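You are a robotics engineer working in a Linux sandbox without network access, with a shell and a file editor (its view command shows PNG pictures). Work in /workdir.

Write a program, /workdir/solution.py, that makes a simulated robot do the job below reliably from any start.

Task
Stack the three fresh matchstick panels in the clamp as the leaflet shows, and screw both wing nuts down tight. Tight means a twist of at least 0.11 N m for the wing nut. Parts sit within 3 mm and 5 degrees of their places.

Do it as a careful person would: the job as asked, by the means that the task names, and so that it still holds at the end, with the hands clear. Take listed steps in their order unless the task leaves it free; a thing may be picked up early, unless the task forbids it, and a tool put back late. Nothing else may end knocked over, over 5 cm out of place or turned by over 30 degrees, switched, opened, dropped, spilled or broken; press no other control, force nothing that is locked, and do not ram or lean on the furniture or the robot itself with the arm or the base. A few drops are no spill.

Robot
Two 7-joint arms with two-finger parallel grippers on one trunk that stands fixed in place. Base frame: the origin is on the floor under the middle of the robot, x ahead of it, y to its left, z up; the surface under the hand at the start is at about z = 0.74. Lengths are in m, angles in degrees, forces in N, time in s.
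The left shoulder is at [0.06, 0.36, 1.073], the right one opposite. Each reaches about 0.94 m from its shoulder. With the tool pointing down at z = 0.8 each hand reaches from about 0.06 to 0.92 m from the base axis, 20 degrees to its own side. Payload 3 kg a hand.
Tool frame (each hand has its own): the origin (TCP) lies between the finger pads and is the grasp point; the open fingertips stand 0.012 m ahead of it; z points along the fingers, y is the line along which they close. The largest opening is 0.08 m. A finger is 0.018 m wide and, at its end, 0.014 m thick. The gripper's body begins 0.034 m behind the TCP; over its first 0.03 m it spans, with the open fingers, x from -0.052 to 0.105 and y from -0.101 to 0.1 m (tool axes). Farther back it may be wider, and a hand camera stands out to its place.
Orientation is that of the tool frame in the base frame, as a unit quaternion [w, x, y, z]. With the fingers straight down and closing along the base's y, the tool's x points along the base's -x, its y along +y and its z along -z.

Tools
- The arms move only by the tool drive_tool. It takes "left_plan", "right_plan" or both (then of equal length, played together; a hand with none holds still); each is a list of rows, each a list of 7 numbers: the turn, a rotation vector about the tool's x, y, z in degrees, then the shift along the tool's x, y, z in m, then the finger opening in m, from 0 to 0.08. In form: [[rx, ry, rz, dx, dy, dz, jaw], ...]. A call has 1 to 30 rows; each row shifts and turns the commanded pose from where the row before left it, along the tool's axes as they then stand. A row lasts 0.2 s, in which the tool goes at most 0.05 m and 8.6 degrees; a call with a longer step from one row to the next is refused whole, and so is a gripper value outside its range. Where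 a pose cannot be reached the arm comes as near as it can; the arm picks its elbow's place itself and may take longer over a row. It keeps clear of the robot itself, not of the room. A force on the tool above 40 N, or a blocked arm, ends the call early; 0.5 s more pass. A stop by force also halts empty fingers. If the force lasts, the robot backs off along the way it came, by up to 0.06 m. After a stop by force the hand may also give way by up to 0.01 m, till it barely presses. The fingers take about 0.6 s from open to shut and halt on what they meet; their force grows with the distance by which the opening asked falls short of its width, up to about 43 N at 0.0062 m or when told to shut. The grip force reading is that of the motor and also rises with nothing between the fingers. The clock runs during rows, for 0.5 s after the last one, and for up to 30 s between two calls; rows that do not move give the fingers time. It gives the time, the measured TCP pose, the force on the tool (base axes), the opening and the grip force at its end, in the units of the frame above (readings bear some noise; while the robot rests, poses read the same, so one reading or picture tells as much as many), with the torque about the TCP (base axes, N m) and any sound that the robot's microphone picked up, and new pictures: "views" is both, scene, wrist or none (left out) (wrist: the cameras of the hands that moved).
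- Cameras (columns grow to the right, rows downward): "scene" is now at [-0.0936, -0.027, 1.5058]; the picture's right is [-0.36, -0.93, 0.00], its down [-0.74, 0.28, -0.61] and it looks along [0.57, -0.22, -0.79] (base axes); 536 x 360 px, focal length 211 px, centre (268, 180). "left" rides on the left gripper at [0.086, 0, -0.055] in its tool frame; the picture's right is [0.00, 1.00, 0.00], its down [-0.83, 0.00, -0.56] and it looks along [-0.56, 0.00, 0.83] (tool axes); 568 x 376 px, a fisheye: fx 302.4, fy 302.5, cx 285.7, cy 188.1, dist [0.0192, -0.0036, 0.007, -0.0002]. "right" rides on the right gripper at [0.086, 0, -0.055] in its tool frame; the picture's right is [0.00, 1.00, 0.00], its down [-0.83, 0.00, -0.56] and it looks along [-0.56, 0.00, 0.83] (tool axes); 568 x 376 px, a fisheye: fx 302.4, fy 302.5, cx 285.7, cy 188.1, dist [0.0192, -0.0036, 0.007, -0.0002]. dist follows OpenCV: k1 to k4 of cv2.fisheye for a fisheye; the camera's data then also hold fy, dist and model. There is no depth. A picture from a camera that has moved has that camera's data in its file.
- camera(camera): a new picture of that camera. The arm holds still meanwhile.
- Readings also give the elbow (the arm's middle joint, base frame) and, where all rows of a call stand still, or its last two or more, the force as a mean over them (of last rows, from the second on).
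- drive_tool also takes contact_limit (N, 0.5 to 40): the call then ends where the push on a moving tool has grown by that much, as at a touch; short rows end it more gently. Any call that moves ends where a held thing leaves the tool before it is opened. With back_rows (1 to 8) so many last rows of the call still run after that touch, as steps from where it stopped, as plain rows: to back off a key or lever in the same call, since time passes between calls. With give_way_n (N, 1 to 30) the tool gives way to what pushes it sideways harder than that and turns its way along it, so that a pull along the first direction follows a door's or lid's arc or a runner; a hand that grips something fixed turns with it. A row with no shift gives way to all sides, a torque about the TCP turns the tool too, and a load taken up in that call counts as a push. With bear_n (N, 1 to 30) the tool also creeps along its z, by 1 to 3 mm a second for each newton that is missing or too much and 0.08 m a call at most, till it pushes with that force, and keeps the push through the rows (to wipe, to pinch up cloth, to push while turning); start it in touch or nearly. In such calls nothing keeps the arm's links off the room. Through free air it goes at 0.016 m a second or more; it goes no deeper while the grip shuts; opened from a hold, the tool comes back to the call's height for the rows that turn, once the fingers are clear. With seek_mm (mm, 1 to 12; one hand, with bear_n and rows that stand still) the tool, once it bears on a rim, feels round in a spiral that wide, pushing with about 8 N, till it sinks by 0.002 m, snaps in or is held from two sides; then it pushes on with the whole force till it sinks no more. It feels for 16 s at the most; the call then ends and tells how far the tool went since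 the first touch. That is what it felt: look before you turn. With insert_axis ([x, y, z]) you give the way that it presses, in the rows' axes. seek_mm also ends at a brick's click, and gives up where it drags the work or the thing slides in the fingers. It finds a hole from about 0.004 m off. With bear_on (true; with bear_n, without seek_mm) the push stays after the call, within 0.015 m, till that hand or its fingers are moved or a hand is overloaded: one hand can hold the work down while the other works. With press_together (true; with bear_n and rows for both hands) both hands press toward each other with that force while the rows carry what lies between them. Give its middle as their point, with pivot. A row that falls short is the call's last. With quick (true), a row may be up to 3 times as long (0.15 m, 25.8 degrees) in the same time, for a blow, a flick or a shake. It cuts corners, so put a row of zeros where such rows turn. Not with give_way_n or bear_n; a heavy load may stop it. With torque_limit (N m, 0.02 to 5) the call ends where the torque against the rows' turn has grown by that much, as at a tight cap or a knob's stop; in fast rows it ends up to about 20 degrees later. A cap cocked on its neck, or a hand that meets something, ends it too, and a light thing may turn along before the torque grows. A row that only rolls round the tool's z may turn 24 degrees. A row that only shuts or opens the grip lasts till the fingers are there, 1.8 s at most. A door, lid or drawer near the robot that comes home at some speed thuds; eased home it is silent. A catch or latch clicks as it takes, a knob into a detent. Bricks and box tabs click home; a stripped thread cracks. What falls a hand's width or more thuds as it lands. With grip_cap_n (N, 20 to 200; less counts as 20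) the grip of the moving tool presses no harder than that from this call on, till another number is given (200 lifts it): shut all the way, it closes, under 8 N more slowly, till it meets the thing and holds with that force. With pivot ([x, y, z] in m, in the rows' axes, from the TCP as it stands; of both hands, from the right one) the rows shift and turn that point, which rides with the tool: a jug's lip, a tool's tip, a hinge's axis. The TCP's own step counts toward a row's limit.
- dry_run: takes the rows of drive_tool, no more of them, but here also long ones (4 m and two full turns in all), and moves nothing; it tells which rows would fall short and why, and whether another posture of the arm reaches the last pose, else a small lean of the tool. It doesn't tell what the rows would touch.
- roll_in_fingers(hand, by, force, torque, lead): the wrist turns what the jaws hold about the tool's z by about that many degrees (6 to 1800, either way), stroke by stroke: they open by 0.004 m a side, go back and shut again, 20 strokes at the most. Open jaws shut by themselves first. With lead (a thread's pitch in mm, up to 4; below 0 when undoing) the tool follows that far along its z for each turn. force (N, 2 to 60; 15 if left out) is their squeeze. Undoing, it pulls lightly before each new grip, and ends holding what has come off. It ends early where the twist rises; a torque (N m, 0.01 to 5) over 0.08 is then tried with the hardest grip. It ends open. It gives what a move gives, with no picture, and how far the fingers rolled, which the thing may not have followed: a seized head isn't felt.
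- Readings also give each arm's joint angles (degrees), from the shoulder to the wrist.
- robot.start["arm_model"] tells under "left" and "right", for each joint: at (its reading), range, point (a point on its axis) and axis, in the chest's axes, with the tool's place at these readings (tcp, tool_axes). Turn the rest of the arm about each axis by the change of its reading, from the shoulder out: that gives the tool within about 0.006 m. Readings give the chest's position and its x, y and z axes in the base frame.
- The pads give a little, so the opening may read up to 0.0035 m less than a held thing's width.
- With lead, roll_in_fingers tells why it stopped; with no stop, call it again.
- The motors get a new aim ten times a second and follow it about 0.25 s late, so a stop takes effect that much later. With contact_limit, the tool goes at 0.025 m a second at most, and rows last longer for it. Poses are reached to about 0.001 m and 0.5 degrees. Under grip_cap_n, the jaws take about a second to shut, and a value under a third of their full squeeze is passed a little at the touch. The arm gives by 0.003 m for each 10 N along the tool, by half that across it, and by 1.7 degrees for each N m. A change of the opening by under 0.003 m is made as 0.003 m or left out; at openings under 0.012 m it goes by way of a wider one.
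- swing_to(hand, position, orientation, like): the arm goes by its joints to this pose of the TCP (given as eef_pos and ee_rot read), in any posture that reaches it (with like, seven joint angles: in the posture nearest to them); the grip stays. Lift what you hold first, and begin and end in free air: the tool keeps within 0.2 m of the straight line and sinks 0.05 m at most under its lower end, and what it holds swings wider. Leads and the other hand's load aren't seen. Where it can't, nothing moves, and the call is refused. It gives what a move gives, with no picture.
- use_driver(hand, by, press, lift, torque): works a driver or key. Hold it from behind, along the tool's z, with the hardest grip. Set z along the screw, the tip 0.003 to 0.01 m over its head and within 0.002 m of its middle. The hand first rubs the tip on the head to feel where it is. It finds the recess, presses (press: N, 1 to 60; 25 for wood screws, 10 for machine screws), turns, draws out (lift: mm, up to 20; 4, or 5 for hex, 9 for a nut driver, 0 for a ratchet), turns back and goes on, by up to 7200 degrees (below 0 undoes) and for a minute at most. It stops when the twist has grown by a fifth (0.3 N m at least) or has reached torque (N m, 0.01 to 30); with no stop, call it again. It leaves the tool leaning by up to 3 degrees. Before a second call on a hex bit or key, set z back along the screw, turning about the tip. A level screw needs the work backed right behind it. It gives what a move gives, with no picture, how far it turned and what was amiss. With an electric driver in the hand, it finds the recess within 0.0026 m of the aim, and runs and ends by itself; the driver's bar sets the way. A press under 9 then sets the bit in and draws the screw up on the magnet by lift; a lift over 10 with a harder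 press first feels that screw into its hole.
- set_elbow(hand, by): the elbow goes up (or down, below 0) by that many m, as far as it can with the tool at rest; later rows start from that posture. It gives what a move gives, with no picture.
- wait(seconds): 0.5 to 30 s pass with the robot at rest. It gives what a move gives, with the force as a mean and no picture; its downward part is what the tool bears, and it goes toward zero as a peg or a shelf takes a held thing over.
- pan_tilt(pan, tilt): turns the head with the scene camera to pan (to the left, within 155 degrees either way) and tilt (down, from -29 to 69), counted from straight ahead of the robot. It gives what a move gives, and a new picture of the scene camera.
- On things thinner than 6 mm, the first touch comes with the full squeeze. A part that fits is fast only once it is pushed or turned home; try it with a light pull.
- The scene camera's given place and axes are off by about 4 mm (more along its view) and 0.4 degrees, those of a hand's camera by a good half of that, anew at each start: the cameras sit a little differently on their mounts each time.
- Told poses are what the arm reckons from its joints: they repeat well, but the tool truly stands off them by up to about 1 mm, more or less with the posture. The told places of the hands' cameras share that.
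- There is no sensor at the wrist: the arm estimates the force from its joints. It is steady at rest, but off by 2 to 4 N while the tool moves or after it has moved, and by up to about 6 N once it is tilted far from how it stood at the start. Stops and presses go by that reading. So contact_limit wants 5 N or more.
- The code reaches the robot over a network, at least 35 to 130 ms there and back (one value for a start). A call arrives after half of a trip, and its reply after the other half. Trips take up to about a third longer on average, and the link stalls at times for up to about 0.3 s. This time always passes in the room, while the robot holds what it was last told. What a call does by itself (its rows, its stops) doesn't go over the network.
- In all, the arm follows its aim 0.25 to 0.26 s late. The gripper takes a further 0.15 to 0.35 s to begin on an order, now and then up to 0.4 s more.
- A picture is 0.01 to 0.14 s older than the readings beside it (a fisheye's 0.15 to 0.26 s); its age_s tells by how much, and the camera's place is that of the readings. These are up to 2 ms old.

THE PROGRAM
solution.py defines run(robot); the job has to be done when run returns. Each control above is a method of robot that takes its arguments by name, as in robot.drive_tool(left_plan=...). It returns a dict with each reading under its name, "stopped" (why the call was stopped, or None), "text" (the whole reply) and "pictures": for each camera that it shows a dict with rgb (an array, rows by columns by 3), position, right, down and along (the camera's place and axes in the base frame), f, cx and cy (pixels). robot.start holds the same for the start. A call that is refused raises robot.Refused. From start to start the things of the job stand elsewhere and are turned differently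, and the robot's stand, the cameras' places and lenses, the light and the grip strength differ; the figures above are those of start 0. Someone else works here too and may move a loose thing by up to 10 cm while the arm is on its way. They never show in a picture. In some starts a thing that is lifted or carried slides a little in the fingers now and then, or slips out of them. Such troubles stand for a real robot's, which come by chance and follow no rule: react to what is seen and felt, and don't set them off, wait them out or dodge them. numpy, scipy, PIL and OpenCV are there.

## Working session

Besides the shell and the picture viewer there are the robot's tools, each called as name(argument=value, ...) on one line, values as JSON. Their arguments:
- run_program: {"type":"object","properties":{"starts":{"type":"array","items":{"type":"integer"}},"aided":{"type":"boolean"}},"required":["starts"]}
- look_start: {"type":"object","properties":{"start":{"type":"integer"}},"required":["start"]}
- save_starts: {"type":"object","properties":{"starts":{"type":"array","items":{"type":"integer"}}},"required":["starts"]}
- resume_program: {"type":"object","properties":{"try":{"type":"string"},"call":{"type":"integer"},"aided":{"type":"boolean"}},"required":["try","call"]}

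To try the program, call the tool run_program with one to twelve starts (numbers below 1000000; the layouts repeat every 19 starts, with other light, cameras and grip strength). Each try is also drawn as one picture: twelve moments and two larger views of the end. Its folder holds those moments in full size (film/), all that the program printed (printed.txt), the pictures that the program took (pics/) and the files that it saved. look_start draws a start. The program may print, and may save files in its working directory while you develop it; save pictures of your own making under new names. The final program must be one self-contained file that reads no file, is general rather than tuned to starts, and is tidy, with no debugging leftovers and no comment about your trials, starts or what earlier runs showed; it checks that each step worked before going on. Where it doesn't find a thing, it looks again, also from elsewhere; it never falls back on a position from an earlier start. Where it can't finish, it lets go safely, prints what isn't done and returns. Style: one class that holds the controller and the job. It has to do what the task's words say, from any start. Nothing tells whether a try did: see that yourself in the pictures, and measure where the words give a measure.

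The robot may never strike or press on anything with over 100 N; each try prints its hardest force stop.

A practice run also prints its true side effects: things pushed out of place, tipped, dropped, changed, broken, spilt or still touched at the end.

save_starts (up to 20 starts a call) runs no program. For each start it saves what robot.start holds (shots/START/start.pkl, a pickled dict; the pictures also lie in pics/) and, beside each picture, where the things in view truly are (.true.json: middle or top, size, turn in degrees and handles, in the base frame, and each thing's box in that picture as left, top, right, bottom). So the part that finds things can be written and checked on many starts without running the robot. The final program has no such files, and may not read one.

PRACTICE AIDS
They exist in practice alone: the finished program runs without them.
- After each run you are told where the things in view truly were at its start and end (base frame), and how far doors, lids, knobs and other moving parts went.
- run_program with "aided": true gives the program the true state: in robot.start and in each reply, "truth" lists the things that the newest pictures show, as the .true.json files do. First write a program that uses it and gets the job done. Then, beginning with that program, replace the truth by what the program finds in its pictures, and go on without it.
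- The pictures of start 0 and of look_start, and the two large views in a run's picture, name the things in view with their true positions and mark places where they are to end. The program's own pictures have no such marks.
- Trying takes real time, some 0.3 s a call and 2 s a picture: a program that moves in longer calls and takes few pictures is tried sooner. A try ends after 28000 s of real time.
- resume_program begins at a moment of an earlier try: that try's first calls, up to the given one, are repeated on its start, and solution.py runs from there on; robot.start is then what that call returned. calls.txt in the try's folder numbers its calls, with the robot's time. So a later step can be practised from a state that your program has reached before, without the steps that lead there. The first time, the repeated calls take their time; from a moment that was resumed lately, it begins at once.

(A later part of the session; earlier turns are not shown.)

run_program(starts=[0,1,2,3,4,5,6,7,8,9,10,11], aided=true)

```text
start 0: the program ran to its end; ended at 81 s after 58 calls; force stops 0; side effects: none; picture: runs/014_start0/film.png
truly, at the start (base frame, m): fresh panel middle [0.614, 0.065, 0.766], turned -90.0 degrees; caul middle [0.534, -0.41, 0.767], turned -90.0 degrees; fresh panel middle [0.524, 0.065, 0.766], turned -90.0 degrees; caul middle [0.444, -0.41, 0.767], turned -90.0 degrees; fresh panel middle [0.434, 0.065, 0.766], turned -90.0 degrees; clamp beam middle [0.609, -0.5, 0.761], turned -89.0 degrees; collar middle [0.636, -0.229, 0.757], turned 120.0 degrees; collar middle [0.706, -0.312, 0.745], turned 169.0 degrees; wing nut middle [0.345, -0.172, 0.748], turned 90.0 degrees; wing nut middle [0.378, -0.234, 0.762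], turned 47.0 degrees; clamp bed middle [0.539, -0.17, 0.803], turned -90.0 degrees; clamp kit board middle [0.524, -0.17, 0.751], turned -90.0 degrees; clamp kit leaflet middle [0.834, -0.187, 0.873], turned -84.0 degrees
truly, at the end (base frame, m): fresh panel middle [0.614, 0.065, 0.766], turned -90.0 degrees; caul middle [0.534, -0.41, 0.767], turned -90.0 degrees; fresh panel middle [0.524, 0.065, 0.766], turned -90.0 degrees; caul middle [0.444, -0.41, 0.767], turned -90.0 degrees; fresh panel middle [0.434, 0.065, 0.766], turned -90.0 degrees; clamp beam middle [0.609, -0.5, 0.761], turned -89.0 degrees; collar middle [0.636, -0.229, 0.757], turned 120.0 degrees; collar middle [0.706, -0.312, 0.745], turned 169.0 degrees; wing nut middle [0.345, -0.172, 0.748], turned 90.0 degrees; wing nut middle [0.378, -0.234, 0.762], turned 47.0 degrees; rubbing cork middle [0.369, -0.732, 0.771], turned -90.0 degrees; burnisher middle [0.439, -0.732, 0.779], turned -90.0 degrees; stain bottle middle [0.514, -0.732, 0.778], turned -90.0 degrees; wax tin middle [0.369, -0.812, 0.76], turned -90.0 degrees; oil bottle middle [0.447, -0.812, 0.775], turned -90.0 degrees; wax brush middle [0.519, -0.812, 0.785], turned -90.0 degrees

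start 1: the program crashed; ended at 0 s after 1 calls; force stops 0; side effects: none; picture: runs/014_start1/film.png
truly, at the start (base frame, m): fresh panel middle [0.664, 0.115, 0.766], turned -90.0 degrees; caul middle [0.584, -0.36, 0.767], turned -90.0 degrees; fresh panel middle [0.574, 0.115, 0.766], turned -90.0 degrees; caul middle [0.494, -0.36, 0.767], turned -90.0 degrees; fresh panel middle [0.484, 0.115, 0.766], turned -90.0 degrees; clamp beam middle [0.726, -0.446, 0.761], turned -135.0 degrees; collar middle [0.509, -0.114, 0.757], turned 174.0 degrees; collar middle [0.717, -0.086, 0.757], turned -157.0 degrees; wing nut middle [0.394, -0.142, 0.748], turned -71.0 degrees; wing nut middle [0.675, -0.189, 0.762], turned 127.0 degrees; clamp bed middle [0.589, -0.12, 0.803], turned -90.0 degrees; clamp kit board middle [0.574, -0.12, 0.751], turned -90.0 degrees; clamp kit leaflet middle [0.88, -0.108, 0.873], turned -86.0 degrees
truly, at the end (base frame, m): fresh panel middle [0.664, 0.115, 0.766], turned -90.0 degrees; caul middle [0.584, -0.36, 0.767], turned -90.0 degrees; fresh panel middle [0.574, 0.115, 0.766], turned -90.0 degrees; caul middle [0.494, -0.36, 0.767], turned -90.0 degrees; fresh panel middle [0.484, 0.115, 0.766], turned -90.0 degrees; clamp beam middle [0.726, -0.446, 0.761], turned -135.0 degrees; collar middle [0.509, -0.114, 0.757], turned 174.0 degrees; collar middle [0.717, -0.086, 0.757], turned -157.0 degrees; wing nut middle [0.394, -0.142, 0.748], turned -71.0 degrees; wing nut middle [0.675, -0.189, 0.762], turned 127.0 degrees; clamp bed middle [0.589, -0.12, 0.803], turned -90.0 degrees; clamp kit board middle [0.574, -0.12, 0.751], turned -90.0 degrees; clamp kit leaflet middle [0.88, -0.108, 0.873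], turned -86.0 degrees
Traceback (most recent call last):
  File "solution.py", line 69, in run
    b.go('left',PARK['left'])
    ~~~~^^^^^^^^^^^^^^^^^^^^^
  File "solution.py", line 29, in go
    s.st=s.r.drive_tool(**{h+'_plan':rows[:30]},**kw); rows=rows[30:]
         ~~~~~~~~~~~~~~^^^^^^^^^^^^^^^^^^^^^^^^^^^^^^
Refused: 0.0801 is not a number from 0 to 0.08

start 2: the program crashed; ended at 0 s after 1 calls; force stops 0; side effects: none; picture: runs/014_start2/film.png
truly, at the start (base frame, m): fresh panel middle [0.664, 0.165, 0.766], turned -90.0 degrees; caul middle [0.584, -0.31, 0.767], turned -90.0 degrees; fresh panel middle [0.574, 0.165, 0.766], turned -90.0 degrees; caul middle [0.494, -0.31, 0.767], turned -90.0 degrees; fresh panel middle [0.484, 0.165, 0.766], turned -90.0 degrees; clamp beam middle [0.66, -0.303, 0.761], turned -80.0 degrees; collar middle [0.645, 0.263, 0.757], turned -14.0 degrees; collar middle [0.687, 0.053, 0.757], turned -180.0 degrees; wing nut middle [0.439, 0.131, 0.762], turned -94.0 degrees; wing nut middle [0.675, -0.098, 0.762], turned -151.0 degrees; clamp bed middle [0.589, -0.07, 0.803], turned -90.0 degrees; clamp kit board middle [0.574, -0.07, 0.751], turned -90.0 degrees; clamp kit leaflet middle [0.874, -0.053, 0.873], turned -98.0 degrees
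truly, at the end (base frame, m): fresh panel middle [0.664, 0.165, 0.766], turned -90.0 degrees; caul middle [0.584, -0.31, 0.767], turned -90.0 degrees; fresh panel middle [0.574, 0.165, 0.766], turned -90.0 degrees; caul middle [0.494, -0.31, 0.767], turned -90.0 degrees; fresh panel middle [0.484, 0.165, 0.766], turned -90.0 degrees; clamp beam middle [0.66, -0.303, 0.761], turned -80.0 degrees; collar middle [0.645, 0.263, 0.757], turned -14.0 degrees; collar middle [0.687, 0.053, 0.757], turned -180.0 degrees; wing nut middle [0.439, 0.131, 0.762], turned -94.0 degrees; wing nut middle [0.675, -0.098, 0.762], turned -151.0 degrees; clamp bed middle [0.589, -0.07, 0.803], turned -90.0 degrees; clamp kit board middle [0.574, -0.07, 0.751], turned -90.0 degrees; clamp kit leaflet middle [0.874, -0.053, 0.873], turned -98.0 degrees
Traceback (most recent call last):
  File "solution.py", line 69, in run
    b.go('left',PARK['left'])
    ~~~~^^^^^^^^^^^^^^^^^^^^^
  File "solution.py", line 29, in go
    s.st=s.r.drive_tool(**{h+'_plan':rows[:30]},**kw); rows=rows[30:]
         ~~~~~~~~~~~~~~^^^^^^^^^^^^^^^^^^^^^^^^^^^^^^
Refused: 0.0801 is not a number from 0 to 0.08

start 3: the program crashed; ended at 0 s after 1 calls; force stops 0; side effects: none; picture: runs/014_start3/film.png
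truly, at the start (base frame, m): fresh panel middle [0.564, 0.065, 0.766], turned -90.0 degrees; caul middle [0.484, -0.41, 0.767], turned -90.0 degrees; fresh panel middle [0.474, 0.065, 0.766], turned -90.0 degrees; caul middle [0.394, -0.41, 0.767], turned -90.0 degrees; fresh panel middle [0.384, 0.065, 0.766], turned -90.0 degrees; clamp beam middle [0.609, -0.502, 0.761], turned -173.0 degrees; collar middle [0.399, -0.218, 0.757], turned -88.0 degrees; collar middle [0.586, -0.119, 0.757], turned -67.0 degrees; wing nut middle [0.438, -0.035, 0.762], turned 130.0 degrees; wing nut middle [0.595, -0.04, 0.762], turned -31.0 degrees; clamp kit leaflet middle [0.759, -0.101, 0.873], turned -92.0 degrees; clamp bed middle [0.489, -0.17, 0.803], turned -90.0 degrees; clamp kit board middle [0.474, -0.17, 0.751], turned -90.0 degrees
truly, at the end (base frame, m): fresh panel middle [0.564, 0.065, 0.766], turned -90.0 degrees; caul middle [0.484, -0.41, 0.767], turned -90.0 degrees; fresh panel middle [0.474, 0.065, 0.766], turned -90.0 degrees; caul middle [0.394, -0.41, 0.767], turned -90.0 degrees; fresh panel middle [0.384, 0.065, 0.766], turned -90.0 degrees; clamp beam middle [0.609, -0.502, 0.761], turned -173.0 degrees; collar middle [0.399, -0.218, 0.757], turned -88.0 degrees; collar middle [0.586, -0.119, 0.757], turned -67.0 degrees; wing nut middle [0.438, -0.035, 0.762], turned 130.0 degrees; wing nut middle [0.595, -0.04, 0.762], turned -31.0 degrees; clamp kit leaflet middle [0.759, -0.101, 0.873], turned -92.0 degrees; clamp bed middle [0.489, -0.17, 0.803], turned -90.0 degrees; clamp kit board middle [0.474, -0.17, 0.751], turned -90.0 degrees
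Traceback (most recent call last):
  File "solution.py", line 69, in run
    b.go('left',PARK['left'])
    ~~~~^^^^^^^^^^^^^^^^^^^^^
  File "solution.py", line 29, in go
    s.st=s.r.drive_tool(**{h+'_plan':rows[:30]},**kw); rows=rows[30:]
         ~~~~~~~~~~~~~~^^^^^^^^^^^^^^^^^^^^^^^^^^^^^^
Refused: 0.0801 is not a number from 0 to 0.08

start 4: the program crashed; ended at 0 s after 1 calls; force stops 0; side effects: none; picture: runs/014_start4/film.png
truly, at the start (base frame, m): fresh panel middle [0.664, 0.015, 0.766], turned -90.0 degrees; caul middle [0.584, -0.46, 0.767], turned -90.0 degrees; fresh panel middle [0.574, 0.015, 0.766], turned -90.0 degrees; caul middle [0.494, -0.46, 0.767], turned -90.0 degrees; fresh panel middle [0.484, 0.015, 0.766], turned -90.0 degrees; clamp beam middle [0.685, -0.354, 0.761], turned -82.0 degrees; collar middle [0.428, -0.248, 0.757], turned -84.0 degrees; collar middle [0.484, -0.096, 0.757], turned -171.0 degrees; wing nut middle [0.692, -0.154, 0.762], turned -24.0 degrees; wing nut middle [0.439, -0.346, 0.762], turned -61.0 degrees; clamp bed middle [0.589, -0.22, 0.803], turned -90.0 degrees; clamp kit board middle [0.574, -0.22, 0.751], turned -90.0 degrees
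truly, at the end (base frame, m): fresh panel middle [0.664, 0.015, 0.766], turned -90.0 degrees; caul middle [0.584, -0.46, 0.767], turned -90.0 degrees; fresh panel middle [0.574, 0.015, 0.766], turned -90.0 degrees; caul middle [0.494, -0.46, 0.767], turned -90.0 degrees; fresh panel middle [0.484, 0.015, 0.766], turned -90.0 degrees; clamp beam middle [0.685, -0.354, 0.761], turned -82.0 degrees; collar middle [0.428, -0.248, 0.757], turned -84.0 degrees; collar middle [0.484, -0.096, 0.757], turned -171.0 degrees; wing nut middle [0.692, -0.154, 0.762], turned -24.0 degrees; wing nut middle [0.439, -0.346, 0.762], turned -61.0 degrees; clamp bed middle [0.589, -0.22, 0.803], turned -90.0 degrees; clamp kit board middle [0.574, -0.22, 0.751], turned -90.0 degrees
Traceback (most recent call last):
  File "solution.py", line 69, in run
    b.go('left',PARK['left'])
    ~~~~^^^^^^^^^^^^^^^^^^^^^
  File "solution.py", line 29, in go
    s.st=s.r.drive_tool(**{h+'_plan':rows[:30]},**kw); rows=rows[30:]
         ~~~~~~~~~~~~~~^^^^^^^^^^^^^^^^^^^^^^^^^^^^^^
Refused: 0.0801 is not a number from 0 to 0.08

start 5: the program ran to its end; ended at 84 s after 58 calls; force stops 0; side effects: none; picture: runs/014_start5/film.png
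truly, at the start (base frame, m): fresh panel middle [0.564, 0.165, 0.766], turned -90.0 degrees; caul middle [0.484, -0.31, 0.767], turned -90.0 degrees; fresh panel middle [0.474, 0.165, 0.766], turned -90.0 degrees; caul middle [0.394, -0.31, 0.767], turned -90.0 degrees; fresh panel middle [0.384, 0.165, 0.766], turned -90.0 degrees; clamp beam middle [0.567, -0.396, 0.761], turned -75.0 degrees; collar middle [0.577, 0.053, 0.757], turned 157.0 degrees; collar middle [0.367, -0.017, 0.757], turned 69.0 degrees; wing nut middle [0.329, 0.105, 0.762], turned 60.0 degrees; wing nut middle [0.347, -0.103, 0.762], turned 107.0 degrees; clamp kit leaflet middle [0.789, -0.06, 0.873], turned -103.0 degrees; clamp bed middle [0.489, -0.07, 0.803], turned -90.0 degrees; clamp kit board middle [0.474, -0.07, 0.751], turned -90.0 degrees
truly, at the end (base frame, m): fresh panel middle [0.564, 0.165, 0.766], turned -90.0 degrees; caul middle [0.484, -0.31, 0.767], turned -90.0 degrees; fresh panel middle [0.474, 0.165, 0.766], turned -90.0 degrees; caul middle [0.394, -0.31, 0.767], turned -90.0 degrees; fresh panel middle [0.384, 0.165, 0.766], turned -90.0 degrees; clamp beam middle [0.567, -0.396, 0.761], turned -75.0 degrees; collar middle [0.577, 0.053, 0.757], turned 157.0 degrees; collar middle [0.367, -0.017, 0.757], turned 69.0 degrees; wing nut middle [0.329, 0.105, 0.762], turned 60.0 degrees; wing nut middle [0.347, -0.103, 0.762], turned 107.0 degrees; burnisher middle [0.389, -0.632, 0.779], turned -90.0 degrees; rubbing cork middle [0.319, -0.632, 0.771], turned -90.0 degrees; stain bottle middle [0.464, -0.632, 0.778], turned -90.0 degrees; oil bottle middle [0.397, -0.712, 0.775], turned -90.0 degrees; wax brush middle [0.469, -0.712, 0.785], turned -90.0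 degrees; wax tin middle [0.319, -0.712, 0.76], turned -90.0 degrees

start 6: the program ran to its end; ended at 89 s after 58 calls; force stops 0; side effects: none; picture: runs/014_start6/film.png
truly, at the start (base frame, m): fresh panel middle [0.664, 0.165, 0.766], turned -90.0 degrees; caul middle [0.584, -0.31, 0.767], turned -90.0 degrees; fresh panel middle [0.574, 0.165, 0.766], turned -90.0 degrees; caul middle [0.494, -0.31, 0.767], turned -90.0 degrees; fresh panel middle [0.484, 0.165, 0.766], turned -90.0 degrees; clamp beam middle [0.739, -0.323, 0.759], turned 179.0 degrees; collar middle [0.512, -0.136, 0.757], turned 102.0 degrees; collar middle [0.75, -0.187, 0.745], turned 34.0 degrees; wing nut middle [0.398, -0.028, 0.748], turned -84.0 degrees; wing nut middle [0.68, -0.072, 0.762], turned -116.0 degrees; clamp bed middle [0.589, -0.07, 0.803], turned -90.0 degrees; clamp kit board middle [0.574, -0.07, 0.751], turned -90.0 degrees; clamp kit leaflet middle [0.886, -0.055, 0.873], turned -97.0 degrees
truly, at the end (base frame, m): fresh panel middle [0.664, 0.165, 0.766], turned -90.0 degrees; caul middle [0.584, -0.31, 0.767], turned -90.0 degrees; fresh panel middle [0.574, 0.165, 0.766], turned -90.0 degrees; caul middle [0.494, -0.31, 0.767], turned -90.0 degrees; fresh panel middle [0.484, 0.165, 0.766], turned -90.0 degrees; clamp beam middle [0.739, -0.323, 0.759], turned 179.0 degrees; collar middle [0.512, -0.136, 0.757], turned 102.0 degrees; collar middle [0.75, -0.187, 0.745], turned 34.0 degrees; wing nut middle [0.398, -0.028, 0.748], turned -84.0 degrees; wing nut middle [0.68, -0.072, 0.762], turned -116.0 degrees; rubbing cork middle [0.419, -0.632, 0.771], turned -90.0 degrees; burnisher middle [0.489, -0.632,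 0.779], turned -90.0 degrees; wax tin middle [0.419, -0.712, 0.76], turned -90.0 degrees; oil bottle middle [0.497, -0.712, 0.775], turned -90.0 degrees; stain bottle middle [0.564, -0.632, 0.778], turned -90.0 degrees; wax brush middle [0.569, -0.712, 0.785], turned -90.0 degrees

start 7: the program crashed; ended at 0 s after 1 calls; force stops 0; side effects: none; picture: runs/014_start7/film.png
truly, at the start (base frame, m): fresh panel middle [0.664, 0.165, 0.766], turned -90.0 degrees; caul middle [0.584, -0.31, 0.767], turned -90.0 degrees; fresh panel middle [0.574, 0.165, 0.766], turned -90.0 degrees; caul middle [0.494, -0.31, 0.767], turned -90.0 degrees; fresh panel middle [0.484, 0.165, 0.766], turned -90.0 degrees; clamp beam middle [0.674, -0.31, 0.761], turned -90.0 degrees; collar middle [0.404, 0.206, 0.745], turned -158.0 degrees; collar middle [0.678, 0.016, 0.757], turned 33.0 degrees; wing nut middle [0.683, -0.039, 0.762], turned -155.0 degrees; wing nut middle [0.499, -0.028, 0.762], turned 161.0 degrees; clamp bed middle [0.589, -0.07, 0.803], turned -90.0 degrees; clamp kit board middle [0.574, -0.07, 0.751], turned -90.0 degrees; clamp kit leaflet middle [0.867, -0.008, 0.873], turned -85.0 degrees
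truly, at the end (base frame, m): fresh panel middle [0.664, 0.165, 0.766], turned -90.0 degrees; caul middle [0.584, -0.31, 0.767], turned -90.0 degrees; fresh panel middle [0.574, 0.165, 0.766], turned -90.0 degrees; caul middle [0.494, -0.31, 0.767], turned -90.0 degrees; fresh panel middle [0.484, 0.165, 0.766], turned -90.0 degrees; clamp beam middle [0.674, -0.31, 0.761], turned -90.0 degrees; collar middle [0.404, 0.206, 0.745], turned -158.0 degrees; collar middle [0.678, 0.016, 0.757], turned 33.0 degrees; wing nut middle [0.683, -0.039, 0.762], turned -155.0 degrees; wing nut middle [0.499, -0.028, 0.762], turned 161.0 degrees; clamp bed middle [0.589, -0.07, 0.803], turned -90.0 degrees; clamp kit board middle [0.574, -0.07, 0.751], turned -90.0 degrees; clamp kit leaflet middle [0.867, -0.008, 0.873], turned -85.0 degrees
Traceback (most recent call last):
  File "solution.py", line 69, in run
    b.go('left',PARK['left'])
    ~~~~^^^^^^^^^^^^^^^^^^^^^
  File "solution.py", line 29, in go
    s.st=s.r.drive_tool(**{h+'_plan':rows[:30]},**kw); rows=rows[30:]
         ~~~~~~~~~~~~~~^^^^^^^^^^^^^^^^^^^^^^^^^^^^^^
Refused: 0.0801 is not a number from 0 to 0.08

start 8: the program crashed; ended at 0 s after 1 calls; force stops 0; side effects: none; picture: runs/014_start8/film.png
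truly, at the start (base frame, m): fresh panel middle [0.564, 0.165, 0.766], turned -90.0 degrees; caul middle [0.484, -0.31, 0.767], turned -90.0 degrees; fresh panel middle [0.474, 0.165, 0.766], turned -90.0 degrees; caul middle [0.394, -0.31, 0.767], turned -90.0 degrees; fresh panel middle [0.384, 0.165, 0.766], turned -90.0 degrees; clamp beam middle [0.574, -0.31, 0.761], turned -90.0 degrees; collar middle [0.328, -0.12, 0.757], turned 154.0 degrees; collar middle [0.613, 0.015, 0.757], turned -95.0 degrees; wing nut middle [0.387, -0.035, 0.762], turned 132.0 degrees; wing nut middle [0.435, 0.059, 0.762], turned 121.0 degrees; clamp kit leaflet middle [0.779, -0.101, 0.873], turned -84.0 degrees; clamp bed middle [0.489, -0.07, 0.803], turned -90.0 degrees; clamp kit board middle [0.474, -0.07, 0.751], turned -90.0 degrees
truly, at the end (base frame, m): fresh panel middle [0.564, 0.165, 0.766], turned -90.0 degrees; caul middle [0.484, -0.31, 0.767], turned -90.0 degrees; fresh panel middle [0.474, 0.165, 0.766], turned -90.0 degrees; caul middle [0.394, -0.31, 0.767], turned -90.0 degrees; fresh panel middle [0.384, 0.165, 0.766], turned -90.0 degrees; clamp beam middle [0.574, -0.31, 0.761], turned -90.0 degrees; collar middle [0.328, -0.12, 0.757], turned 154.0 degrees; collar middle [0.613, 0.015, 0.757], turned -95.0 degrees; wing nut middle [0.387, -0.035, 0.762], turned 132.0 degrees; wing nut middle [0.435, 0.059, 0.762], turned 121.0 degrees; clamp kit leaflet middle [0.779, -0.101, 0.873], turned -84.0 degrees; clamp bed middle [0.489, -0.07, 0.803], turned -90.0 degrees; clamp kit board middle [0.474, -0.07, 0.751], turned -90.0 degrees
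Traceback (most recent call last):
  File "solution.py", line 69, in run
    b.go('left',PARK['left'])
    ~~~~^^^^^^^^^^^^^^^^^^^^^
  File "solution.py", line 29, in go
    s.st=s.r.drive_tool(**{h+'_plan':rows[:30]},**kw); rows=rows[30:]
         ~~~~~~~~~~~~~~^^^^^^^^^^^^^^^^^^^^^^^^^^^^^^
Refused: 0.0801 is not a number from 0 to 0.08

start 9: the program ran to its end; ended at 79 s after 58 calls; force stops 0; side effects: none; picture: runs/014_start9/film.png
truly, at the start (base frame, m): fresh panel middle [0.564, 0.065, 0.766], turned -90.0 degrees; caul middle [0.484, -0.41, 0.767], turned -90.0 degrees; fresh panel middle [0.474, 0.065, 0.766], turned -90.0 degrees; caul middle [0.394, -0.41, 0.767], turned -90.0 degrees; fresh panel middle [0.384, 0.065, 0.766], turned -90.0 degrees; clamp beam middle [0.582, -0.11, 0.761], turned 93.0 degrees; collar middle [0.341, -0.283, 0.757], turned 25.0 degrees; collar middle [0.428, -0.026, 0.757], turned -84.0 degrees; wing nut middle [0.305, -0.169, 0.748], turned 70.0 degrees; wing nut middle [0.554, -0.315, 0.762], turned -85.0 degrees; clamp bed middle [0.489, -0.17, 0.803], turned -90.0 degrees; clamp kit board middle [0.474, -0.17, 0.751], turned -90.0 degrees; clamp kit leaflet middle [0.776, -0.095, 0.873], turned -101.0 degrees
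truly, at the end (base frame, m): fresh panel middle [0.564, 0.065, 0.766], turned -90.0 degrees; caul middle [0.484, -0.41, 0.767], turned -90.0 degrees; fresh panel middle [0.474, 0.065, 0.766], turned -90.0 degrees; caul middle [0.394, -0.41, 0.767], turned -90.0 degrees; fresh panel middle [0.384, 0.065, 0.766], turned -90.0 degrees; clamp beam middle [0.582, -0.11, 0.761], turned 93.0 degrees; collar middle [0.341, -0.283, 0.757], turned 25.0 degrees; collar middle [0.428, -0.026, 0.757], turned -84.0 degrees; wing nut middle [0.305, -0.169, 0.748], turned 70.0 degrees; wing nut middle [0.554, -0.315, 0.762], turned -85.0 degrees; burnisher middle [0.389, -0.732, 0.779], turned -90.0 degrees; rubbing cork middle [0.319, -0.732, 0.771], turned -90.0 degrees; stain bottle middle [0.464, -0.732, 0.778], turned -90.0 degrees; oil bottle middle [0.397, -0.812, 0.775], turned -90.0 degrees; wax brush middle [0.469, -0.812, 0.785], turned -90.0 degrees; wax tin middle [0.319, -0.812, 0.76], turned -90.0 degrees

start 10: the program ran to its end; ended at 82 s after 58 calls; force stops 0; side effects: none; picture: runs/014_start10/film.png
truly, at the start (base frame, m): fresh panel middle [0.564, 0.115, 0.766], turned -90.0 degrees; caul middle [0.484, -0.36, 0.767], turned -90.0 degrees; fresh panel middle [0.474, 0.115, 0.766], turned -90.0 degrees; caul middle [0.394, -0.36, 0.767], turned -90.0 degrees; fresh panel middle [0.384, 0.115, 0.766], turned -90.0 degrees; clamp beam middle [0.574, -0.36, 0.761], turned -90.0 degrees; collar middle [0.584, -0.053, 0.757], turned 64.0 degrees; collar middle [0.328, -0.053, 0.757], turned 142.0 degrees; wing nut middle [0.594, -0.239, 0.762], turned 41.0 degrees; wing nut middle [0.294, -0.209, 0.748], turned 84.0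 degrees; clamp bed middle [0.489, -0.12, 0.803], turned -90.0 degrees; clamp kit leaflet middle [0.788, -0.1, 0.873], turned -96.0 degrees; clamp kit board middle [0.474, -0.12, 0.751], turned -90.0 degrees
truly, at the end (base frame, m): fresh panel middle [0.564, 0.115, 0.766], turned -90.0 degrees; caul middle [0.484, -0.36, 0.767], turned -90.0 degrees; fresh panel middle [0.474, 0.115, 0.766], turned -90.0 degrees; caul middle [0.394, -0.36, 0.767], turned -90.0 degrees; fresh panel middle [0.384, 0.115, 0.766], turned -90.0 degrees; clamp beam middle [0.574, -0.36, 0.761], turned -90.0 degrees; collar middle [0.584, -0.053, 0.757], turned 64.0 degrees; collar middle [0.328, -0.053, 0.757], turned 142.0 degrees; wing nut middle [0.594, -0.239, 0.762], turned 41.0 degrees; wing nut middle [0.294, -0.209, 0.748], turned 84.0 degrees; burnisher middle [0.389, -0.682, 0.779], turned -90.0 degrees; rubbing cork middle [0.319, -0.682, 0.771], turned -90.0 degrees; stain bottle middle [0.464, -0.682, 0.778], turned -90.0 degrees; wax brush middle [0.469, -0.762, 0.785], turned -90.0 degrees; oil bottle middle [0.397, -0.762, 0.775], turned -90.0 degrees; wax tin middle [0.319, -0.762, 0.76], turned -90.0 degrees

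start 11: the program ran to its end; ended at 84 s after 58 calls; force stops 0; side effects: none; picture: runs/014_start11/film.png
truly, at the start (base frame, m): fresh panel middle [0.564, 0.015, 0.766], turned -90.0 degrees; caul middle [0.484, -0.46, 0.767], turned -90.0 degrees; fresh panel middle [0.474, 0.015, 0.766], turned -90.0 degrees; caul middle [0.394, -0.46, 0.767], turned -90.0 degrees; fresh panel middle [0.384, 0.015, 0.766], turned -90.0 degrees; clamp beam middle [0.572, -0.439, 0.761], turned -105.0 degrees; collar middle [0.405, -0.295, 0.757], turned -7.0 degrees; collar middle [0.348, -0.254, 0.757], turned -40.0 degrees; wing nut middle [0.333, -0.134, 0.762], turned -36.0 degrees; wing nut middle [0.311, -0.417, 0.75], turned 67.0 degrees; clamp bed middle [0.489, -0.22, 0.803], turned -90.0 degrees; clamp kit board middle [0.474, -0.22, 0.751], turned -90.0 degrees; clamp kit leaflet middle [0.767, -0.203, 0.873], turned -96.0 degrees
truly, at the end (base frame, m): fresh panel middle [0.564, 0.015, 0.766], turned -90.0 degrees; caul middle [0.484, -0.46, 0.767], turned -90.0 degrees; fresh panel middle [0.474, 0.015, 0.766], turned -90.0 degrees; caul middle [0.394, -0.46, 0.767], turned -90.0 degrees; fresh panel middle [0.384, 0.015, 0.766], turned -90.0 degrees; clamp beam middle [0.572, -0.439, 0.761], turned -105.0 degrees; collar middle [0.405, -0.295, 0.757], turned -7.0 degrees; collar middle [0.348, -0.254, 0.757], turned -40.0 degrees; wing nut middle [0.333, -0.134, 0.762], turned -36.0 degrees; wing nut middle [0.311, -0.417, 0.75], turned 67.0 degrees; clamp bed middle [0.489, -0.22, 0.803], turned -90.0 degrees; clamp kit board middle [0.474, -0.22, 0.751], turned -90.0 degrees
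```

```bash
cd /workdir && ls && ls dev runs && cat dev/base.py && cat dev/cam.py && cat dev/e10.py && cat dev/sn.py
```

```text
dev
pics
runs
shots
solution.py
start0
dev:
a.png
b.png
base.py
c.png
cam.py
e1.py
e10.py
e2.py
e3.py
e4.py
e5.py
e6.py
e7.py
e8.py
e9.py
list.py
m1.png
m2.png
mont.py
sn.py

runs:
002_start1
003_start0
004_start0
005_start0
006_start0
007_start0
008_start0
009_start0
010_start0
011_start0
012_start0
014_start0
014_start1
014_start10
014_start11
014_start2
014_start3
014_start4
014_start5
014_start6
014_start7
014_start8
014_start9
import numpy as np, cv2, pickle, time
from scipy.spatial.transform import Rotation as Rot
np.set_printoptions(suppress=True,linewidth=200)
DOWN = np.array([[-1.,0,0],[0,1,0],[0,0,-1]])
def Rz(a): return Rot.from_euler('z',a,degrees=True).as_matrix()
def Ry(a): return Rot.from_euler('y',a,degrees=True).as_matrix()
def Rx(a): return Rot.from_euler('x',a,degrees=True).as_matrix()
CAM=np.array([0.086,0,-0.055])
class B:
    def __init__(s,robot):
        s.r=robot; s.st=robot.start; s.jaw={h:float(s.st[h+'_gripper_width']) for h in('left','right')}; s.n=0
        s.aim={h:s.pose(h) for h in('left','right')}; s.quiet=False
    def pose(s,h):
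        q=s.st[h+'_ee_rot']; return np.array(s.st[h+'_eef_pos'],float), Rot.from_quat([q[1],q[2],q[3],q[0]]).as_matrix()
    def rows(s,h,p,R,jaw,step=0.04,turn=8.0):
        p0,R0=s.aim[h]
        rv=Rot.from_matrix(R0.T@R).as_rotvec()
        n=int(max(1,np.ceil(np.linalg.norm(p-p0)/step),np.ceil(np.degrees(np.linalg.norm(rv))/turn)))
        out=[];Rc=R0
        for i in range(n):
            out.append([*np.degrees(rv/n),*(Rc.T@(p-p0)/n),jaw]); Rc=Rc@Rot.from_rotvec(rv/n).as_matrix()
        return [[float(v) for v in r] for r in out]
    def go(s,h,p=None,R=None,jaw=None,step=0.04,turn=8.0,hold=0,tag='go',**kw):
        p0,R0=s.aim[h]; p=p0 if p is None else np.array(p,float); R=R0 if R is None else R
        if jaw is not None: s.jaw[h]=jaw
        rows=s.rows(h,p,R,s.jaw[h],step,turn)+[[0,0,0,0,0,0,s.jaw[h]]]*hold
        s.aim[h]=(p,R)
        while rows:
            s.st=s.r.drive_tool(**{h+'_plan':rows[:30]},**kw); rows=rows[30:]
            if s.st['stopped']: print('STOP',s.st['stopped']); s.aim[h]=s.pose(h); break
        if not s.quiet: s.show(h,tag,p,R)
        return s.st
    def show(s,h,tag,p=None,R=None):
        p1,R1=s.pose(h)
        if p is None: p,R=s.aim[h]
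        print(tag,h[0],np.round(p1,4),'e',np.round((p1-p)*1000,1),np.round(np.degrees(Rot.from_matrix(R1@R.T).as_rotvec()),1),'F',s.st[h+'_wrist_force'],'T',s.st[h+'_torque'],'w',s.st[h+'_gripper_width'],s.st[h+'_finger_force'],'j7',s.st[h+'_joint angles'][6],'t',s.st['clock'],[l for l in s.st['text'].split('\n') if 'sound' in l or 'heard' in l] or '')
    def settle(s,h,p,R,tol=0.0003,atol=0.25,n=6):
        q=s.quiet; s.quiet=True
        for i in range(n):
            p1,R1=s.pose(h); e=p-p1; a=Rot.from_matrix(R@R1.T).as_rotvec()
            if np.hypot(*e[:2])<tol and abs(np.degrees(a[2]))<atol and abs(e[2])<0.0008: break
            pa,Ra=s.aim[h]; s.go(h,pa+e*0.8,Rot.from_rotvec(a*0.8).as_matrix()@Ra)
            s.aim[h]=(pa+e*0.8,Rot.from_rotvec(a*0.8).as_matrix()@Ra)
        s.quiet=q; s.show(h,'settle%d'%i,p,R)
    def rel(s,h,d,**kw): return s.go(h,s.aim[h][0]+np.array(d),**kw)
    def snap(s,h,name=None):
        r=s.r.camera(camera=h); pic=r['pictures'][h]
        s.n+=1; s.truth=r.get('truth')
        pickle.dump({'pic':pic,'truth':r.get('truth'),'pose':s.pose(h) if h!='scene' else None},open(f'snap_{name or s.n}.pkl','wb'))
        return pic
    def tell(s,name):
        for t in s.st.get('truth') or []:
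            if t['name']==name: print('   truth',name,t['centre'],t['yaw'],t['tilt'])
import numpy as np, cv2, pickle
from scipy.spatial.transform import Rotation as Rot
def load(d,n): return pickle.load(open(f'{d}/snap_{n}.pkl','rb'))
def axes(p):
    M=np.array([p['right'],p['down'],p['along']],float).T
    U,_,V=np.linalg.svd(M); return U@V
def proj(p,X):
    X=np.asarray(X,float); c=(X-p['position'])@axes(p)
    if p.get('model')=='fisheye':
        r=np.hypot(c[...,0],c[...,1])+1e-12; t=np.arctan2(r,c[...,2]); k=p['dist']
        td=t*(1+k[0]*t**2+k[1]*t**4+k[2]*t**6+k[3]*t**8)
        return np.stack([p['cx']+p['f']*td*c[...,0]/r,p['cy']+p['fy']*td*c[...,1]/r],-1)
    return np.stack([p['cx']+p['f']*c[...,0]/c[...,2],p['cy']+p['f']*c[...,1]/c[...,2]],-1)
def ray(p,uv):
    uv=np.asarray(uv,float); x=(uv[...,0]-p['cx'])/p['f']; y=(uv[...,1]-p['cy'])/p.get('fy',p['f'])
    if p.get('model')=='fisheye':
        td=np.hypot(x,y)+1e-12; t=td.copy(); k=p['dist']
        for _ in range(8): t=td/(1+k[0]*t**2+k[1]*t**4+k[2]*t**6+k[3]*t**8)
        c=np.stack([np.sin(t)*x/td,np.sin(t)*y/td,np.cos(t)],-1)
    else:
        c=np.stack([x,y,np.ones_like(x)],-1); c/=np.linalg.norm(c,axis=-1,keepdims=True)
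    return c@axes(p).T
def onz(p,uv,z):
    d=ray(p,uv); return p['position']+d*((z-p['position'][2])/d[...,2])[...,None]
def rect(p,o,u,v,w,h,res,grid=0.01):
    a=(np.arange(int(w/res))+.5)*res-w/2; b=(np.arange(int(h/res))+.5)*res-h/2
    X=np.array(o)+a[None,:,None]*np.array(u)+b[:,None,None]*np.array(v)
    uv=proj(p,X).astype(np.float32)
    im=cv2.remap(p['rgb'],uv[...,0],uv[...,1],cv2.INTER_CUBIC)[:,:,::-1].copy()
    if grid:
        o2=im.copy()
        for k in range(-50,51):
            x=int(round((k*grid+w/2)/res-.5)); y=int(round((k*grid+h/2)/res-.5)); col=(0,0,255) if k==0 else (255,255,0)
            cv2.line(o2,(x,0),(x,9999),col,1); cv2.line(o2,(0,y),(9999,y),col,1)
        im=cv2.addWeighted(im,.7,o2,.3,0)
    return im
def run(robot):
    b=B(robot); b.quiet=True
    T={}
    def note(tr):
        for t in tr: T[(t['name'],round(t['centre'][0],2),round(t['centre'][1],2))]=t
    note(robot.start['truth'])
    bed=np.array([t for t in T.values() if t['name']=='clamp bed'][0]['centre'])
    views=[]
    def snap(h,tag):
        r=robot.camera(camera=h); note(r['truth'])
        views.append(dict(tag=tag,hand=h,pic=r['pictures'][h],pos=b.st[h+'_eef_pos'],rot=b.st[h+'_ee_rot'],jaw=b.st[h+'_gripper_width'],truth=r['truth'],q=b.st[h+'_joint angles']))
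    PARK={'left':[0.35,0.5,1.06],'right':[0.35,-0.55,1.06]}
    def cam(p,R): return np.array(p)-R@CAM
    Rs=Ry(24)@DOWN
    def side(y): return 'left' if y>bed[1]+0.1 else 'right'
    b.go('left',PARK['left'])
    for h,dx,dy in [('right',-0.13,-0.3),('right',0.03,-0.3),('right',0.03,0),('right',-0.13,0),('left',-0.13,0.3),('left',0.03,0.3)]:
        if h=='left' and dx<0: b.go('right',PARK['right'],DOWN)
        b.go(h,cam([bed[0]+dx,bed[1]+dy,1.11],Rs),Rs); snap(h,'survey')
    for h,sg in (('left',-1),('right',1)):
        for yaw in (0,90,180):
            R=Rz(sg*yaw)@DOWN
            if yaw==180: b.go(h,R=Rz(sg*135)@DOWN)
            b.go(h,np.array([bed[0],bed[1],0.91])+R[:,0]*0.02,R); snap(h,'bed')
        b.go(h,[bed[0],bed[1],0.95],Rz(sg*90)@DOWN); b.go(h,R=DOWN)
        for t in list(T.values()):
            if t['name'] in('collar','wing nut','clamp beam') and side(t['centre'][1])==h:
                c=np.array(t['centre'])
                for dy in (-0.05,0.05):
                    b.go(h,[c[0]-0.02,c[1]+dy,0.89],DOWN); snap(h,'near '+t['name'])
        R=Rz(sg*90)@DOWN
        b.go(h,[bed[0]-0.015,bed[1]+(0.235 if h=='left' else -0.24),0.89],R); snap(h,'slabs')
        b.go(h,PARK[h],DOWN)
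    pickle.dump(dict(views=views,start=robot.start),open('data.pkl','wb'))
import sys,pickle,numpy as np,cv2
# usage: sn.py out dir scale cols names...
out,d,sc,cols=sys.argv[1],sys.argv[2],float(sys.argv[3]),int(sys.argv[4])
ims=[]
for n in sys.argv[5:]:
    im=pickle.load(open(f'{d}/snap_{n}.pkl','rb'))['pic']['rgb'][:,:,::-1]
    o=np.zeros((376,568,3),np.uint8); o[:im.shape[0],:im.shape[1]]=im
    o=cv2.resize(o,None,fx=sc,fy=sc,interpolation=cv2.INTER_CUBIC); cv2.putText(o,n,(5,20),0,0.6,(0,0,255),2); ims.append(o)
while len(ims)%cols: ims.append(ims[0]*0)
cv2.imwrite(out,np.vstack([np.hstack(ims[i:i+cols]) for i in range(0,len(ims),cols)]))
```

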